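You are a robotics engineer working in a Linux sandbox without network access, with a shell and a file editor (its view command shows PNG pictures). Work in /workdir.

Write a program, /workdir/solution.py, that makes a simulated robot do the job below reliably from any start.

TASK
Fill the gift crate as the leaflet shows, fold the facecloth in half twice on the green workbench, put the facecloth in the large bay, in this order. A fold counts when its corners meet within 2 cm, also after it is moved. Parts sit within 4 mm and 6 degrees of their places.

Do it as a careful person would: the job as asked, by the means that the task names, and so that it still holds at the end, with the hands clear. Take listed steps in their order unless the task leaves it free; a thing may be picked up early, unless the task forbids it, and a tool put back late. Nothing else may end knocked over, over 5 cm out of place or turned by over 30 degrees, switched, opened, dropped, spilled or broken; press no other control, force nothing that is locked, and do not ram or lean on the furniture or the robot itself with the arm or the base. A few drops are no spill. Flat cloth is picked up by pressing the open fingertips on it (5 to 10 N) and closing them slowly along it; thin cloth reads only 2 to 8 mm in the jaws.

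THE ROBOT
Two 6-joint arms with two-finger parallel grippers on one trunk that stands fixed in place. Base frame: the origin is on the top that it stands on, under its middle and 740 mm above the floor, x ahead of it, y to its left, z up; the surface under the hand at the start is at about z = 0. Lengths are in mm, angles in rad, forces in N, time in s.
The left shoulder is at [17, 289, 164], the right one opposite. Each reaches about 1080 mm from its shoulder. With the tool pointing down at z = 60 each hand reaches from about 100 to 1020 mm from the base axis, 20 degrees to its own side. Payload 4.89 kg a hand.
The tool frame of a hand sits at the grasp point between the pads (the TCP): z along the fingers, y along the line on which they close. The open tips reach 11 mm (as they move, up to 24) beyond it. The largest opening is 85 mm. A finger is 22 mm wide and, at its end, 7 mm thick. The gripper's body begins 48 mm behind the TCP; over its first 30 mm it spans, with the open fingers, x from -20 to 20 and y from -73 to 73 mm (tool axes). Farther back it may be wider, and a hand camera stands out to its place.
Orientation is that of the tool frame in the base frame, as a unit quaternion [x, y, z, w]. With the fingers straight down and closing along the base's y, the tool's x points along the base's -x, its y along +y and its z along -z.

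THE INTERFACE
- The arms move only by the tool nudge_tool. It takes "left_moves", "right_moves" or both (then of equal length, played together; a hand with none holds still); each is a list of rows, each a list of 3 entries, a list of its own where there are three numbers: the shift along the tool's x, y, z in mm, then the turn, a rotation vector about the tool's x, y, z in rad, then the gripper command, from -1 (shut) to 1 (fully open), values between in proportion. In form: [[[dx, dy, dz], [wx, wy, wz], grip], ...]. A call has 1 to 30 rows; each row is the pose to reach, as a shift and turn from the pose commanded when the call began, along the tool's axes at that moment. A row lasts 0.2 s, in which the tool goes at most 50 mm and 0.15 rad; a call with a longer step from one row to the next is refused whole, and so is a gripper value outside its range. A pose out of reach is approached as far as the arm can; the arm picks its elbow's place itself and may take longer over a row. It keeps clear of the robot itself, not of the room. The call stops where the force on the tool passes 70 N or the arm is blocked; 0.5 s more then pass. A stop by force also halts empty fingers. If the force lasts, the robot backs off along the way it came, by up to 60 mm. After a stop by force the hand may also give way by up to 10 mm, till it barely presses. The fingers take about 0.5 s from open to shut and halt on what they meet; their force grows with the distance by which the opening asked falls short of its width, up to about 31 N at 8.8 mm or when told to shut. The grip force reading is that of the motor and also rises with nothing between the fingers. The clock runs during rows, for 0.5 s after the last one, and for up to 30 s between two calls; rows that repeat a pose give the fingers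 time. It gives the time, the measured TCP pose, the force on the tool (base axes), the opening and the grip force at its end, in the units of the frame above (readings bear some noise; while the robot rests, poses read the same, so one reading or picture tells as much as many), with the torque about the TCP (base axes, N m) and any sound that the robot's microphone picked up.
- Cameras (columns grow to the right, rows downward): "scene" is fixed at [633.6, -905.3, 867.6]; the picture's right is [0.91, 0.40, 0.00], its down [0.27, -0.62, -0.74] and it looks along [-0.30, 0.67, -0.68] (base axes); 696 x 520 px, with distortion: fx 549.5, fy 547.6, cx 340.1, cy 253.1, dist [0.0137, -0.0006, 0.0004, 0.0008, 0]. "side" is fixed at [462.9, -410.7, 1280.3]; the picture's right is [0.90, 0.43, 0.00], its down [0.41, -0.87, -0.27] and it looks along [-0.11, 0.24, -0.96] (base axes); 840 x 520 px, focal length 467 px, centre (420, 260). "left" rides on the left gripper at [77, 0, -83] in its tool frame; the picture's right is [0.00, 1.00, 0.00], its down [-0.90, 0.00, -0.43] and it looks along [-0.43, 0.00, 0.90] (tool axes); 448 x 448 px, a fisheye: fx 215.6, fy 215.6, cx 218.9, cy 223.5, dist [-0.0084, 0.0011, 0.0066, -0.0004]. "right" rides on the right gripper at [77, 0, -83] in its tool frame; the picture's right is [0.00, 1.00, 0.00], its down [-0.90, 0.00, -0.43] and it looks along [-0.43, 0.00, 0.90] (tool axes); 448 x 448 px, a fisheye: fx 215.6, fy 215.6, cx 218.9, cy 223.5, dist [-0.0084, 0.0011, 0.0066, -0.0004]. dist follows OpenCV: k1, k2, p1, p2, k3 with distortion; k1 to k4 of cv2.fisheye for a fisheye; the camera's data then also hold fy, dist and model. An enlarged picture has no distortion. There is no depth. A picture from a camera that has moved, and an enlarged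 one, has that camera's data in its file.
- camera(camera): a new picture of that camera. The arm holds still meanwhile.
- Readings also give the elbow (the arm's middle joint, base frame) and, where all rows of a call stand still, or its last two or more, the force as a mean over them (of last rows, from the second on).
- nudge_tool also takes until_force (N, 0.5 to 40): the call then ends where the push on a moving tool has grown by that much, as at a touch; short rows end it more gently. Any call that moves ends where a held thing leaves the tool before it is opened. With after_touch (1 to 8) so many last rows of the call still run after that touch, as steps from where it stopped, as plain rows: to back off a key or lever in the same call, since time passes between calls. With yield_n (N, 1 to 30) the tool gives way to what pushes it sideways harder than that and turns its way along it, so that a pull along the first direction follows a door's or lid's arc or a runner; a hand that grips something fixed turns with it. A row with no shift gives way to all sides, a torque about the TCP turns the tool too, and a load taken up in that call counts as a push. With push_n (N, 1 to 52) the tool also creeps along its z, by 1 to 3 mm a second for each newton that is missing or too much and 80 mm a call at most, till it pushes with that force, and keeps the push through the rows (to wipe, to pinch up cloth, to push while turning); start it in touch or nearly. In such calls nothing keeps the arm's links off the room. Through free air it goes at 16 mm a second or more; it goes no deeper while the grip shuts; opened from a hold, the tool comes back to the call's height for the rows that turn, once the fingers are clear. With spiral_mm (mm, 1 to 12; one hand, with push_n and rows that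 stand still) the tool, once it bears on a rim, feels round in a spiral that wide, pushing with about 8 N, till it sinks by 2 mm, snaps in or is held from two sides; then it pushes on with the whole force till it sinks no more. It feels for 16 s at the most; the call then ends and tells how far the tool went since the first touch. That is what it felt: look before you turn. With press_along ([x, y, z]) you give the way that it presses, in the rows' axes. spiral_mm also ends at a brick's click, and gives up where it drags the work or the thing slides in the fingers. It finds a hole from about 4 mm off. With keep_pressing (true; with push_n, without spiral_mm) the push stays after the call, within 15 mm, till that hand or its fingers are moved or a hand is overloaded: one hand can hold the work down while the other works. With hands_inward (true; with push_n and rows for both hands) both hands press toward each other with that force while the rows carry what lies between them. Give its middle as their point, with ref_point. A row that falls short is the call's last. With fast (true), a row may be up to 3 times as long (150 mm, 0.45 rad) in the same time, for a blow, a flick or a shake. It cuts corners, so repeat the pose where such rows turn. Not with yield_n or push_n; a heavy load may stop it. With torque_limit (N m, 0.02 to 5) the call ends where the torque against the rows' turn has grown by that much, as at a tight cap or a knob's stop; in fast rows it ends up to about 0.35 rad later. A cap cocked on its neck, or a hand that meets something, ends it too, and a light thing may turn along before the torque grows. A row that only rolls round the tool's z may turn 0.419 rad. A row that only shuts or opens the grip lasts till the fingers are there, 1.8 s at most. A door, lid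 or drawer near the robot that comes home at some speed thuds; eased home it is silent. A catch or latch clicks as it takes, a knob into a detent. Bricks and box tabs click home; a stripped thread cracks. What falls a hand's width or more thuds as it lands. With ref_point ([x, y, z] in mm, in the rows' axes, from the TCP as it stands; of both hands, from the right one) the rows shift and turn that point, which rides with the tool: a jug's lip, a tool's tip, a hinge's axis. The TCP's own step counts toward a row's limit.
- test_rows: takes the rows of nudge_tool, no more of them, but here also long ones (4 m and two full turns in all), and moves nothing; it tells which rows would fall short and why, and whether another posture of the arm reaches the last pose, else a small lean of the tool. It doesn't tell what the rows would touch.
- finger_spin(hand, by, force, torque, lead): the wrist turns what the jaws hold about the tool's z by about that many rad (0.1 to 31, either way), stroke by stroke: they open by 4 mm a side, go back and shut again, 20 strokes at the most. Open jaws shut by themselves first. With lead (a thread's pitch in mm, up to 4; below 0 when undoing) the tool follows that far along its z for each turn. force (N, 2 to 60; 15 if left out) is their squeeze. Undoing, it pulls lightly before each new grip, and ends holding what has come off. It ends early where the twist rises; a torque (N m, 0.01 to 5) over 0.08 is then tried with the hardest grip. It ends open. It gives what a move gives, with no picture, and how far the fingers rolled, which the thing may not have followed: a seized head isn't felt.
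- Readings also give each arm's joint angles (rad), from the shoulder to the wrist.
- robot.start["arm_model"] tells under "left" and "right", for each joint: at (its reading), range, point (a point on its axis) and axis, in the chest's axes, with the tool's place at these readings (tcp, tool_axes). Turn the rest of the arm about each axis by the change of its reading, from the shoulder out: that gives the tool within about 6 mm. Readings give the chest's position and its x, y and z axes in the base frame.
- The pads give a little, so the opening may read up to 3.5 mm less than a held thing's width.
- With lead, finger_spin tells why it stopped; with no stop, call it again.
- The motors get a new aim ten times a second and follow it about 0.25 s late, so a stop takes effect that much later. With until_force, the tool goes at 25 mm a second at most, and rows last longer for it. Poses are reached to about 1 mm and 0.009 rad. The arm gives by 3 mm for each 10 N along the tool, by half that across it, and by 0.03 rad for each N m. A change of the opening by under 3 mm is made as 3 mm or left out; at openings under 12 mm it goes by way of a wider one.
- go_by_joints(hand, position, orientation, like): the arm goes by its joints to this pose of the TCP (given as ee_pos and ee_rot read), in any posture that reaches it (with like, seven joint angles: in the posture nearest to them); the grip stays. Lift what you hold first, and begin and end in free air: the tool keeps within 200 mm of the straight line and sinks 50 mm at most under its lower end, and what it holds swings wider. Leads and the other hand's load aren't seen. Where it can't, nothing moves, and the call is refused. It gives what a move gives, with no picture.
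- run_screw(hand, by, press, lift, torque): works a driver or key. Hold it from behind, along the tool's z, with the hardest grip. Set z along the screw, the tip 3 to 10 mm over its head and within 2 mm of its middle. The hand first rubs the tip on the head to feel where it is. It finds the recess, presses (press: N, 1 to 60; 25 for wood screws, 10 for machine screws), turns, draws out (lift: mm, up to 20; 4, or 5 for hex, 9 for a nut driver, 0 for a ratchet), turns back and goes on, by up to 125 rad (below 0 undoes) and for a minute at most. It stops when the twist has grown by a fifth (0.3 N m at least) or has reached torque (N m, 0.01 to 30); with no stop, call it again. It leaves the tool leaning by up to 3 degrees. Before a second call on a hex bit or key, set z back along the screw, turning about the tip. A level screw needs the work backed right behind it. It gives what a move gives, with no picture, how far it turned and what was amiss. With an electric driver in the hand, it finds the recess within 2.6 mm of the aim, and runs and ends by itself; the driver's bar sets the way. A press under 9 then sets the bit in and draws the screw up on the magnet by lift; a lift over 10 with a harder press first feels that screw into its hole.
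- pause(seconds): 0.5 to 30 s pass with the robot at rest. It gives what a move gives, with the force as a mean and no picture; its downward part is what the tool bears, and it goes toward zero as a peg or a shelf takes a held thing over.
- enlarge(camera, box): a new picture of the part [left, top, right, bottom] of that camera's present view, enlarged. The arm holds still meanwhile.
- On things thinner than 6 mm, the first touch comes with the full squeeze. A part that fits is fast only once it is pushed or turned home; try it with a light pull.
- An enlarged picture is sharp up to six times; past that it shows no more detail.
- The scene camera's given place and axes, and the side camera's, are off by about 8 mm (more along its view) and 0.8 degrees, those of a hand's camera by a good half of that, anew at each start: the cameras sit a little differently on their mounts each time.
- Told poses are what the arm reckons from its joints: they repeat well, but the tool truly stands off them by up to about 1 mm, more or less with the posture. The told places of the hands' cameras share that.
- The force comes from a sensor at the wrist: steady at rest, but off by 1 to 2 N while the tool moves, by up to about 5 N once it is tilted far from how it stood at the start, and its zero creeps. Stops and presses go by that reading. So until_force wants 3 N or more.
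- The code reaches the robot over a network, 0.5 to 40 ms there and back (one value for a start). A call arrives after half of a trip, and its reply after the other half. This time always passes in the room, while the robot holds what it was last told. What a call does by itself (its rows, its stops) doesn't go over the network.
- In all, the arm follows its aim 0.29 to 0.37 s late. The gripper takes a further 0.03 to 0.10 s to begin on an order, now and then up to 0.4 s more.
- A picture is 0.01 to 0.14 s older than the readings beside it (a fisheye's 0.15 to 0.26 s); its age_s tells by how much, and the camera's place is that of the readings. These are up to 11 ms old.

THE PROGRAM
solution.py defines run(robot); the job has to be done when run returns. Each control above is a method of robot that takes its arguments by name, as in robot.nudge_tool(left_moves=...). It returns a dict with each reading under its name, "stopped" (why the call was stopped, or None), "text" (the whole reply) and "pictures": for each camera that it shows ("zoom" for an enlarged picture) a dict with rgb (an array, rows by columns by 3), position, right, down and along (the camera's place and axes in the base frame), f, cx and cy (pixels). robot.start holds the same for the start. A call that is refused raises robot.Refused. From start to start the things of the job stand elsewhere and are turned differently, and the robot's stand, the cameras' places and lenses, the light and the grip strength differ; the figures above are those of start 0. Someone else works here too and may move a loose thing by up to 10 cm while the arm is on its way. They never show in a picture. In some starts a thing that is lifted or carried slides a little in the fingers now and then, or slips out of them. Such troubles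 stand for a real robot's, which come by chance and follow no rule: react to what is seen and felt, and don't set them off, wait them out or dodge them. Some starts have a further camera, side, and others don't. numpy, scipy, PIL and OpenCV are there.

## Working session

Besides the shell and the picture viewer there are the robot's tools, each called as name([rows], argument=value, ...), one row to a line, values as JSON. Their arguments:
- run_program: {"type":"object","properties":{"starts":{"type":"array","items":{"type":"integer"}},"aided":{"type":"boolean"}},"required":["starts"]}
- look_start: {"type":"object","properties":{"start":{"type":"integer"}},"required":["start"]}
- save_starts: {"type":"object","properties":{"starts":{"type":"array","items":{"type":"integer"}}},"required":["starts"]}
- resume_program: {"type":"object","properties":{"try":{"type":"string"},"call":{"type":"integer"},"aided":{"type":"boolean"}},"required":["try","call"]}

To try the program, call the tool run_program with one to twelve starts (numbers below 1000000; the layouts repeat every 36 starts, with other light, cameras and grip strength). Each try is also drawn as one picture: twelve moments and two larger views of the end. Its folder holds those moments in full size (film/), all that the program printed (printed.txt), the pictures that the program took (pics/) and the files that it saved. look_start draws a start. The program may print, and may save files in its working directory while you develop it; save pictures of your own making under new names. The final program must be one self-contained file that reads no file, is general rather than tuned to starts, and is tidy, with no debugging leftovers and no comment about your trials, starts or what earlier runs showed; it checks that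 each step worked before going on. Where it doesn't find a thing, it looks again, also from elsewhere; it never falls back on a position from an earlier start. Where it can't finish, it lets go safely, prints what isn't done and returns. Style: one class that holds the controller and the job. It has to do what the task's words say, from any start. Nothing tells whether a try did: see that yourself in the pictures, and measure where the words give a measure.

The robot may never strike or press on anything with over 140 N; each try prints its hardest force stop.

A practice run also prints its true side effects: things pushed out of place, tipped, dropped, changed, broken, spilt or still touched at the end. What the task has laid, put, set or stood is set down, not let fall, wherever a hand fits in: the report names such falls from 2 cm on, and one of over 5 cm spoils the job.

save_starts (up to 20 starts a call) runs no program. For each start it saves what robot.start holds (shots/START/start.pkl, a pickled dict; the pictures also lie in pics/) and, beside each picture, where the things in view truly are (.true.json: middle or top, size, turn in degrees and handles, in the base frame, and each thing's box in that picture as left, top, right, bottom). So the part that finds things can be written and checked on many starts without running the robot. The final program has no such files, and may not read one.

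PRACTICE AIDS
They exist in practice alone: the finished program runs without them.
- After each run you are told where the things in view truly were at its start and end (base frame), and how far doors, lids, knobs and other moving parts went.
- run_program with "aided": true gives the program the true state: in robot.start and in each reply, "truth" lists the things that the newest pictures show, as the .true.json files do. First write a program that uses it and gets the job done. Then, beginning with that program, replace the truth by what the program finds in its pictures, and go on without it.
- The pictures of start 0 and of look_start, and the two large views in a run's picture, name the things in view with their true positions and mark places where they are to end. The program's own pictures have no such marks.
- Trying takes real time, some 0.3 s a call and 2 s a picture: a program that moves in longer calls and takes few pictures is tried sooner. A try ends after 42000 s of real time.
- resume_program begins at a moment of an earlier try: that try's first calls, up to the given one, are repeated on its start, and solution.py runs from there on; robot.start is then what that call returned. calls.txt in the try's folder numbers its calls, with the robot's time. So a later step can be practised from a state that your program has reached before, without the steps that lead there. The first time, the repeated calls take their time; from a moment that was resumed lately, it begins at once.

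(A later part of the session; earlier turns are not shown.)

View /workdir/view/a.png

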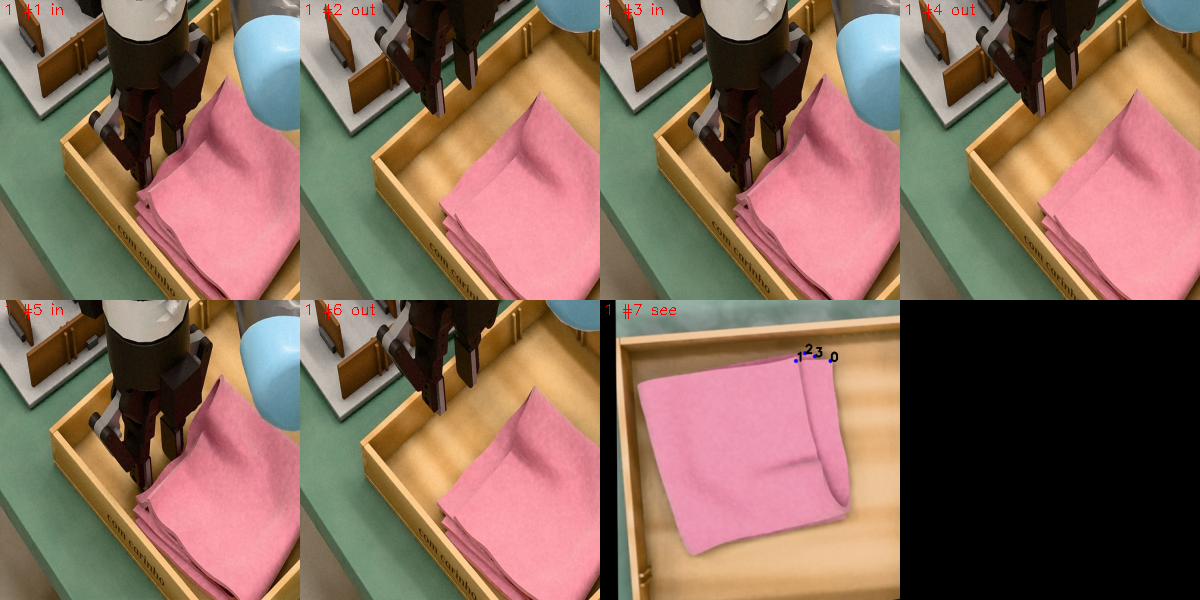

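```bash
cd /workdir && wc -l parts/*.py exp/*.py tools/*
```

```text
    74 parts/00_head.py
   326 parts/10_motion.py
   117 parts/20_camera.py
   175 parts/25_fit.py
   160 parts/27_find.py
   149 parts/30_scene.py
   431 parts/35_parts.py
   329 parts/40_cloth.py
    23 parts/90_job.py
    73 exp/c1.py
    22 exp/c2.py
    14 exp/c3.py
    10 exp/c4.py
    22 exp/c5.py
    13 exp/c6.py
    10 exp/c7.py
    35 exp/c8.py
    17 exp/c9.py
    52 exp/d1.py
    90 exp/debug.py
     9 exp/e1.py
    15 exp/e2.py
     7 exp/e3.py
    16 exp/e4.py
    94 exp/lib0.py
     2 exp/state.py
     2 exp/state_020_90.py
    23 tools/arm.py
     5 tools/build.sh
     3 tools/cl.sh
    13 tools/colours.py
    19 tools/cv.py
    37 tools/dev.py
     3 tools/last.sh
    14 tools/mont.py
     9 tools/res.py
    31 tools/scatter.py
    21 tools/sn.py
    15 tools/t_al.py
     9 tools/t_c1.py
    42 tools/t_dims.py
    17 tools/t_div.py
    15 tools/t_f2.py
    18 tools/t_f3.py
    12 tools/t_f4.py
     6 tools/t_f5.py
    23 tools/t_find.py
     9 tools/t_l12.py
    18 tools/t_lane.py
     7 tools/t_leaf.py
    10 tools/t_lying.py
    24 tools/t_map.py
    29 tools/t_plan.py
    30 tools/t_prof.py
    24 tools/t_r1.py
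    22 tools/t_strip.py
    20 tools/t_way.py
    13 tools/t_x.py
    12 tools/truth.py
    11 tools/vv.py
  2851 total
```

```bash
cd /workdir && cat parts/00_head.py parts/10_motion.py
```

```text
"""Fill the gift crate, fold the facecloth in half twice and lay it in the large bay.

A pose is [x, y, z, lean_x, lean_y, yaw]: the tool points straight down, is turned by yaw
about the vertical and then leant by the level rotation vector (lean_x, lean_y).
Lengths are in mm, angles in rad, forces in N.
"""
import itertools

import cv2
import numpy as np
from scipy import ndimage
from scipy.optimize import least_squares
from scipy.spatial.distance import cdist
from scipy.spatial.transform import Rotation

HANDS = ("left", "right")
UP = np.array([0.0, 0.0, 1.0])
TOOL_DOWN = np.diag([-1.0, 1.0, -1.0])
FULL_GAP = 85.0

MOUNT_SLACK = (5.0, 5.0, 8.0, 0.01, 0.01, 0.01)
SLACK_FREE = (30.0, 30.0, 10.0, 0.2, 0.2, 0.4)
SLACK_NEAR = (5.0, 5.0, 3.0, 0.05, 0.05, 0.1)
SLACK_FIXED = (0.3, 0.3, 0.3, 0.003, 0.003, 0.003)
SLACK_LEVEL = (30.0, 30.0, 0.01, 1e-4, 1e-4, 0.3)
SLACK_RESTING = (10.0, 10.0, 0.2, 0.002, 0.002, 0.2)
SLACK_COARSE = (30.0, 30.0, 5.0, 0.01, 0.01, 0.3)

NAMES = {"long": "long divider", "short": "short divider", "pink": "pink bottle", "teal": "teal flask",
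         "orange": "orange bottle", "purple": "purple jar", "blue": "blue bottle"}

# Hue, its spread and the least saturation.
COLOURS = {"wood": (42.0, 12.5, 0.25), "brown": (20.0, 10.0, 0.28), "orange": (24.0, 9.0, 0.58),
           "bench": (132.0, 34.0, 0.08), "teal": (177.0, 11.0, 0.45), "blue": (218.0, 16.0, 0.4),
           "purple": (272.0, 20.0, 0.3), "pink": (342.0, 20.0, 0.18), "white": (0.0, 180.0, 0.0)}

BOARD_TOP = 8.0
CRATE_HALF = (126.0, 129.0, 20.0)
CRATE_FLOOR, SLOT_TOP, CRATE_RIM = 5.0, 36.5, 40.0
DIVIDERS = {"long": (122.5, 2.0, 18.0), "short": (22.5, 2.0, 18.0)}
# Radius, heights of shoulder and neck, radius of the cap, whole height.
BOTTLES = {"pink": (19.2, 52.0, 62.0, 10.1, 84.0), "teal": (20.0, 71.0, 79.0, 12.0, 96.0),
           "orange": (19.8, 59.5, 67.0, 16.7, 86.0), "purple": (20.5, 39.0, 41.5, 20.3, 56.0),
           "blue": (19.5, 52.0, 61.0, 13.8, 78.0)}
# The leaflet's steps: each part with its place in the crate, x towards the large bay, and its turn.
STEPS = ([("long", -72.0, 0.0, np.pi / 2)] + [("short", -97.0, y, 0.0) for y in (-75.0, -25.0, 25.0, 75.0)]
         + [(kind, -97.0, 50.0 * bay - 100.0, 0.0) for bay, kind in enumerate(("pink", "teal", "orange", "purple", "blue"))])
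LEAFLET_HALF = 210.0
LEAFLET_FACE = ((96.0, 2.0), (-45.0, 265.0))
CLOTH_SIDE = 300.0
# A pinch: the opening it starts with, and how far it lies from the side and from the held edge of the cloth.
PINCH_GAP, PINCH_ASIDE, PINCH_INSET = 50.0, 24.0, 33.0
FOLD_ASIDE = 20.0


class Job:
    """The controller of both arms and the job that they do."""

    def __init__(self, robot):
        self.robot = robot
        self.start = robot.start
        self.now = dict(robot.start)
        self.gap = {hand: FULL_GAP for hand in HANDS}
        self.mount = {hand: np.zeros(6) for hand in HANDS}
        self.lens = {hand: self.lens_in_tool(hand) for hand in HANDS}
        self.gain = {hand: np.ones(3) for hand in HANDS}
        self.held = {hand: None for hand in HANDS}
        self.things = {}
        self.bench = np.zeros((0, 2), np.float32)
        self.cloth = None
        self.lane = None
        self.seated = []
        self.tried = []
        self.obstacles = {"mast": self.rings([(z, 36.0) for z in np.arange(0.0, 1000.0, 40.0)])[::3]}

    # ------------------------------------------------------------------ geometry

    @staticmethod
    def turn(vector):
        return Rotation.from_rotvec(vector).as_matrix()

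    @staticmethod
    def unit(vector):
        vector = np.asarray(vector, float)
        return vector / max(np.linalg.norm(vector), 1e-9)

    @staticmethod
    def heading(angle):
        return np.array([np.cos(angle), np.sin(angle), 0.0])

    @staticmethod
    def bearing(vector):
        return float(np.arctan2(vector[1], vector[0]))

    @staticmethod
    def wrap(angle, near=0.0, period=2 * np.pi):
        return near + (angle - near + period / 2) % period - period / 2

    @staticmethod
    def at(point, z=None, yaw=0.0, lean=(0.0, 0.0)):
        """A pose at this point, or over it at the height z."""
        return np.array([point[0], point[1], point[2] if z is None else z, lean[0], lean[1], yaw], float)

    @staticmethod
    def shifted(pose, shift):
        return np.asarray(pose, float) + np.r_[shift, 0.0, 0.0, 0.0]

    def near(self, pose, other):
        """The same pose with its yaw changed by whole turns to that of another."""
        return self.at(pose, None, self.wrap(pose[5], other[5]), pose[3:5])

    def lean_to(self, way, angle):
        """The lean that swings the fingertips towards a level direction."""
        return (np.cross(self.unit([way[0], way[1], 0.0]), UP) * angle)[:2]

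    def axes(self, pose):
        return self.turn([pose[3], pose[4], 0.0]) @ self.turn([0.0, 0.0, pose[5]]) @ TOOL_DOWN

    def pose_of(self, hand, point, axes):
        """The pose with these tool axes, its yaw in the range that the wrist has there."""
        swing = np.cross(-UP, axes[:, 2])
        lean = self.unit(swing) * np.arctan2(np.linalg.norm(swing), -axes[2, 2])
        yaw = self.bearing((self.turn(-lean) @ axes @ TOOL_DOWN)[:, 0])
        return self.unwound(hand, self.at(point, None, yaw, lean))

    # ------------------------------------------------------------------ the arms' shape

    @staticmethod
    def other(hand):
        return HANDS[1 - HANDS.index(hand)]

    @staticmethod
    def base(hand):
        return np.array([60.0, 420.0 if hand == "left" else -420.0, 164.0])

    def outward(self, hand, point):
        """The heading of the arm that holds its tool upright at this point."""
        way = np.asarray(point[:2]) - self.base(hand)[:2]
        aside = np.arcsin(134.0 / max(np.linalg.norm(way), 134.0))
        return self.bearing(way) + (aside if hand == "left" else -aside)

    def twist(self, hand, pose):
        """How far the wrist is rolled from the middle of its range, in the sense of the yaw."""
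        axes = self.axes(pose)
        cross = np.cross(axes[:, 2], np.cross(UP, self.heading(self.outward(hand, pose[:3] - 242.0 * axes[:, 2]))))
        return -np.arctan2(cross @ axes[:, 1], -cross @ axes[:, 0])

    def unwound(self, hand, pose):
        """The same pose with its yaw changed by whole turns into the range of the wrist."""
        twist = self.twist(hand, pose)
        return self.at(pose, None, self.wrap(pose[5] - twist, self.outward(hand, pose)) + twist, pose[3:5])

    def posture(self, hand, pose):
        """Joint angles and link capsules of the elbow-up arm at a pose; None if out of reach."""
        side = 1.0 if hand == "right" else -1.0
        axes, base = self.axes(pose), self.base(hand)
        wrist = pose[:3] - 242.0 * axes[:, 2]
        if np.linalg.norm((wrist - base)[:2]) < 150.0:
            return None
        heading = self.outward(hand, wrist)
        ahead = self.heading(heading)
        inward = side * np.cross(UP, ahead)
        cross = side * np.cross(axes[:, 2], inward)
        if np.linalg.norm(cross) < 0.25:
            return None
        cross = self.unit(cross)
        knuckle = wrist - 100.0 * cross
        forearm_end = knuckle - 127.0 * inward
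        out, rise = (forearm_end - base) @ ahead, forearm_end[2] - base[2]
        span = np.hypot(out, rise)
        if not 170.0 < span < 795.0:
            return None
        shoulder_lean = np.arctan2(out, rise) - np.arccos((425.0**2 + span**2 - 392.0**2) / (850.0 * span))
        elbow_bend = np.pi - np.arccos((425.0**2 + 392.0**2 - span**2) / (850.0 * 392.0))
        pitch = shoulder_lean + elbow_bend - np.arctan2(cross @ ahead, cross[2]) + np.pi / 2
        bend = np.arccos(np.clip(axes[:, 2] @ inward, -1.0, 1.0))
        roll = side * np.arctan2(cross @ axes[:, 1], -cross @ axes[:, 0])
        joints = np.array([side * heading, shoulder_lean, 0.0, elbow_bend, pitch, bend, roll])
        limits = np.array(self.start["arm_model"][hand]["range"])
        if np.any((joints < limits[:, 0] + 0.03)[[0, 1, 3, 4, 5, 6]] | (joints > limits[:, 1] - 0.03)[[0, 1, 3, 4, 5, 6]]):
            return None
        shoulder = base + 138.0 * inward
        elbow = shoulder + 425.0 * (np.sin(shoulder_lean) * ahead + np.cos(shoulder_lean) * UP)
        camera = pose[:3] + axes @ [80.0, 0.0, -98.0]
        links = [(shoulder, elbow, 52.0), (shoulder + 20.0 * inward, base, 62.0), (elbow + 9.0 * inward, elbow - 111.0 * inward, 57.0),
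                 (elbow - 131.0 * inward, forearm_end, 41.0), (forearm_end - 20.0 * inward, knuckle + 5.0 * inward, 43.0),
                 (knuckle - 10.0 * cross, wrist + 10.0 * cross, 43.0), (wrist - 20.0 * axes[:, 2], pose[:3] - 115.0 * axes[:, 2], 42.0),
                 (camera, pose[:3] - 125.0 * axes[:, 2], 26.0)]
        return {"joints": joints, "links": links}

    @staticmethod
    def tip_reach(gap):
        """How far the fingertips stand beyond the TCP."""
        return float(np.interp(gap, [0, 20, 43, 60, 75, 85], [24.0, 24.0, 22.0, 19.0, 15.0, 11.0]))

    def hand_boxes(self, gap):
        """The gripper as boxes (middle, half size) in the tool frame."""
        tip, half = self.tip_reach(gap), gap / 2
        boxes = [((0.0, 0.0, -70.0), (20.0, 62.0 + 0.13 * gap, 22.0))]
        for side in (-1.0, 1.0):
            boxes.append(((0.0, side * (half + 3.75), tip - 19.0), (11.0, 3.75, 19.0)))
            boxes.append(((0.0, side * (half + 10.0), tip - 38.0), (14.0, 10.0, 10.0)))
            boxes.append(((0.0, side * (half + 17.0), tip - 58.0), (19.0, 20.0, 10.0)))
        return boxes

    @staticmethod
    def link_distance(points, a, b):
        along = np.clip((points - a) @ (b - a) / ((b - a) @ (b - a)), 0.0, 1.0)
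        return np.linalg.norm(points - a - along[:, None] * (b - a), axis=1)

    def arm_spheres(self, hand, pose, gap, fingers=True):
        """An arm with its gripper as spheres: rows of middle and radius."""
        posture = self.posture(hand, pose)
        links = posture["links"] if posture else []
        spheres = [np.c_[np.linspace(a, b, 2 + int(np.linalg.norm(b - a) / 30)), np.full(2 + int(np.linalg.norm(b - a) / 30), radius)]
                   for a, b, radius in links]
        for y, z, radius in ((gap / 2, 10.0, 14.0), (gap / 2 + 8.0, -20.0, 18.0), (gap / 4 + 28.0, -55.0, 26.0), (20.0, -90.0, 34.0))[0 if fingers else 2:]:
            spheres.append(np.c_[pose[:3] + np.array([[0.0, y, z], [0.0, -y, z]]) @ self.axes(pose).T, [radius] * 2])
        return np.concatenate(spheres)

    def arms_apart(self, poses, gap=FULL_GAP, fingers=True):
        left, right = (self.arm_spheres(hand, poses[hand], gap, fingers) for hand in HANDS)
        return float((cdist(left[:, :3], right[:, :3]) - left[:, 3:] - right[:, 3]).min())

    def clearance(self, hand, pose, gap=FULL_GAP, ignore=(), load=True, only_arm=False):
        """The least distance of arm, gripper and load from the known things and the bench top."""
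        posture = self.posture(hand, pose)
        if posture is None:
            return -1000.0
        axes = self.axes(pose)
        least = min(min(a[2], b[2]) - radius for a, b, radius in posture["links"])
        clouds = [cloud for name, cloud in self.obstacles.items() if name not in ignore]
        points = np.concatenate(clouds) if clouds else np.full((1, 3), 1e4)
        for a, b, radius in posture["links"]:
            least = min(least, self.link_distance(points[points[:, 2] > min(a[2], b[2]) - radius - 100.0], a, b)
                        .min(initial=1e4) - radius)
        if only_arm:
            return float(least)
        local = (points[np.linalg.norm(points - pose[:3], axis=1) < 260.0] - pose[:3]) @ axes
        boxes = self.hand_boxes(gap)
        if load and self.held[hand]:
            corners = self.corners(self.held[hand])
            boxes.append(((corners.max(axis=0) + corners.min(axis=0)) / 2, np.ptp(corners, axis=0) / 2))
        for middle, half in boxes:
            beyond = np.abs(local - middle) - half
            apart = np.linalg.norm(np.maximum(beyond, 0.0), axis=1) + np.minimum(beyond.max(axis=1), 0.0)
            least = min(least, apart.min(initial=1e4))
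            if middle[2] < -25.0:
                least = min(least, pose[2] + axes[2] @ middle - np.abs(axes[2]) @ half)
        return float(least)

    def way_clearance(self, hand, path, gap, floor=-np.inf):
        """The least clearance along a path, from the things and from the other arm; it ends early under the floor."""
        other, least = self.other(hand), np.inf
        spheres = self.arm_spheres(other, self.pose(other), self.gap[other])
        for a, b in zip(path, path[1:]):
            for pose in np.linspace(a, b, 2 + int(np.linalg.norm((b - a) * [1, 1, 1, 200, 200, 100]) / 30))[1:]:
                own = self.arm_spheres(hand, pose, gap)
                apart = (cdist(own[:, :3], spheres[:, :3]) - own[:, 3:] - spheres[:, 3]).min()
                least = min(least, self.clearance(hand, pose, gap), apart - 18.0)
                if least <= floor:
                    return least
        return least

    def ways(self, hand, here, goal):
        """Paths from one pose to another: up, across and down at first, then by ever other detours."""
        top = max(here[2], goal[2])
        for pull, rise in sorted(itertools.product((0.0, 70.0, 140.0, -80.0), (0.0, 30.0, 70.0, 130.0, 210.0, 300.0)),
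                                 key=lambda way: abs(way[0]) + way[1]):
            ends = [self.at(pose, min(top + rise, max(top, 480.0)), pose[5], pose[3:5]) for pose in (here, goal)]
            middle = (ends[0] + ends[1]) / 2
            middle = self.shifted(middle, pull * self.unit((self.base(hand) - middle[:3]) * [1, 1, 0]))
            if min(here[2], goal[2]) > 230.0 and not pull and not rise:
                yield [here, goal]
            yield [here, ends[0], middle, ends[1], goal]
        chance = np.random.default_rng(0)
        for spread in np.linspace(60.0, 220.0, 250):
            vias = [self.shifted(pose, chance.uniform(-spread, spread, 3) + 60.0 * UP) for pose in (here, goal)]
            yield [here, *(self.at(via, max(via[2], 160.0), via[5], via[3:5]) for via in vias), goal]

    def plan_way(self, hand, goal, gap):
        """The first of the ways that keeps clear, or else the clearest, and its clearance."""
        here, best = self.pose(hand), (-np.inf, [goal])
        wanted = min(28.0, self.clearance(hand, here, gap), self.way_clearance(hand, [goal, goal], gap)) - 4.0
        for number, path in enumerate(self.ways(hand, here, goal)):
            least = self.way_clearance(hand, path, gap, best[0] + 1.0)
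            if least > best[0] + 1.0:
                best = (least, [pose for before, pose in zip(path, path[1:]) if np.abs(pose - before).max() > 1e-6] or [goal])
            if best[0] >= wanted or (number >= 24 and best[0] > 12.0):
                break
        return best

    # ------------------------------------------------------------------ moving

    def call(self, name, **arguments):
        reply = getattr(self.robot, name)(**arguments)
        self.now.update(reply)
        return reply

    def tool(self, hand):
        """The measured place and axes of a tool."""
        return np.array(self.now[hand + "_ee_pos"], float), Rotation.from_quat(self.now[hand + "_ee_rot"]).as_matrix()

    def pose(self, hand):
        return self.pose_of(hand, *self.tool(hand))

    def opening(self, hand):
        return self.now[hand + "_finger_gap"]

    def row(self, hand, shift=(0.0, 0.0, 0.0), turn=(0.0, 0.0, 0.0)):
        return [[float(v) for v in shift], [float(v) for v in turn], float(2.0 * self.gap[hand] / FULL_GAP - 1.0)]

    def drive(self, paths, step=46.0, **options):
        """Lead one or both hands through equally many poses. True if they got to the end."""
        paths = {hand: [np.asarray(pose, float) for pose in path] for hand, path in paths.items()}
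        last = {hand: self.pose(hand) for hand in paths}
        for _ in range(40):
            last = {hand: self.near(self.pose(hand), last[hand]) for hand in paths}
            origin = {hand: self.tool(hand) for hand in paths}
            rows = {hand: [] for hand in paths}
            first = next(iter(paths))
            while paths[first] and len(rows[first]) < 30:
                ways = {hand: path[0] - last[hand] for hand, path in paths.items()}
                count = max(1, int(np.ceil(max(max(np.linalg.norm(way[:3]) / step,
                                                   (np.linalg.norm(way[3:5]) + abs(way[5])) / min(0.135, step / 110))
                                               for way in ways.values()))))
                for hand, (place, axes) in origin.items():
                    last[hand] = last[hand] + ways[hand] / count
                    turn = Rotation.from_matrix(axes.T @ self.axes(last[hand])).as_rotvec()
                    rows[hand].append(self.row(hand, axes.T @ (last[hand][:3] - place), turn))
                    if count == 1:
                        paths[hand].pop(0)
                if max(np.linalg.norm(made[-1][1]) for made in rows.values()) > 2.3:
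                    break
            if self.call("nudge_tool", **{hand + "_moves": made for hand, made in rows.items()}, **options)["stopped"]:
                return False
            if any(np.linalg.norm(self.tool(hand)[0] - last[hand][:3]) > 12.0 for hand in paths):
                self.now["stopped"] = "it cannot get there"
                return False
            if not paths[first]:
                return True
        return False

    def move(self, hand, *path, gap=None, **options):
        if gap is not None:
            self.gap[hand] = float(gap)
        return self.drive({hand: path}, **options)

    def set_gap(self, hands, gap, rows=1, **options):
        """Open or shut one or both grippers where they stand; more rows make it slower."""
        moves = {}
        for hand in [hands] if isinstance(hands, str) else hands:
            moves[hand + "_moves"] = []
            for between in np.linspace(self.gap[hand], gap, rows + 1)[1:]:
                self.gap[hand] = float(between)
                moves[hand + "_moves"].append(self.row(hand))
        return self.call("nudge_tool", **moves, **options)

    def go(self, hand, *path, **options):
        if not self.move(hand, *path, **options):
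            raise RuntimeError(f"the {hand} arm was stopped: {self.now['stopped']}")

    def go_exactly(self, hand, goal, **options):
        for _ in range(3):
            self.go(hand, goal, **options)
            if np.abs((self.pose(hand) - goal) * [1, 1, 0.5, 60, 60, 120]).max() < 0.15:
                break

    def travel(self, hand, goal, gap=None):
        """Go to a pose by a way that keeps clear of everything known; an empty other hand makes room."""
        goal = self.unwound(hand, goal)
        widest = max(self.gap[hand], gap or 0.0)
        least, path = self.plan_way(hand, goal, widest)
        if least < 10.0 and not self.held[self.other(hand)] and not self.parked(self.other(hand)) and not self.parked(hand, goal):
            self.park(self.other(hand))
            least, path = self.plan_way(hand, goal, widest)
        if least < -4.0:
            raise RuntimeError(f"no clear way for the {hand} arm")
        self.go(hand, *path, gap=gap, step=36.0 if self.held[hand] else 46.0)

    def home(self, hand):
        """A pose out of the way: as far to the arm's own side as the things there allow."""
        side = 1.0 if hand == "left" else -1.0
        poses = [self.at(self.base(hand) + 430.0 * self.heading(-side * angle), 420.0) for angle in (-0.1, 0.1, 0.3, 0.5, 0.7)]
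        return max(poses, key=lambda pose: min(self.clearance(hand, pose, only_arm=True), 35.0))

    def parked(self, hand, pose=None):
        return np.linalg.norm((self.pose(hand) if pose is None else pose)[:3] - self.home(hand)[:3]) < 30.0

    def park(self, hand):
        if not self.parked(hand):
            self.travel(hand, self.home(hand))

    def right_arms(self):
        """Bring an arm that stands in another posture into the one with the elbow up."""
        for hand in HANDS:
            posture = self.posture(hand, self.pose(hand))
            if posture is None or np.abs(posture["joints"] - self.now[hand + "_joint angles"]).max() > 0.4:
                self.call("go_by_joints", hand=hand, position=self.home(hand)[:3].tolist(), orientation=[0, 1, 0, 0],
                          like=self.posture(hand, self.home(hand))["joints"].tolist())
```

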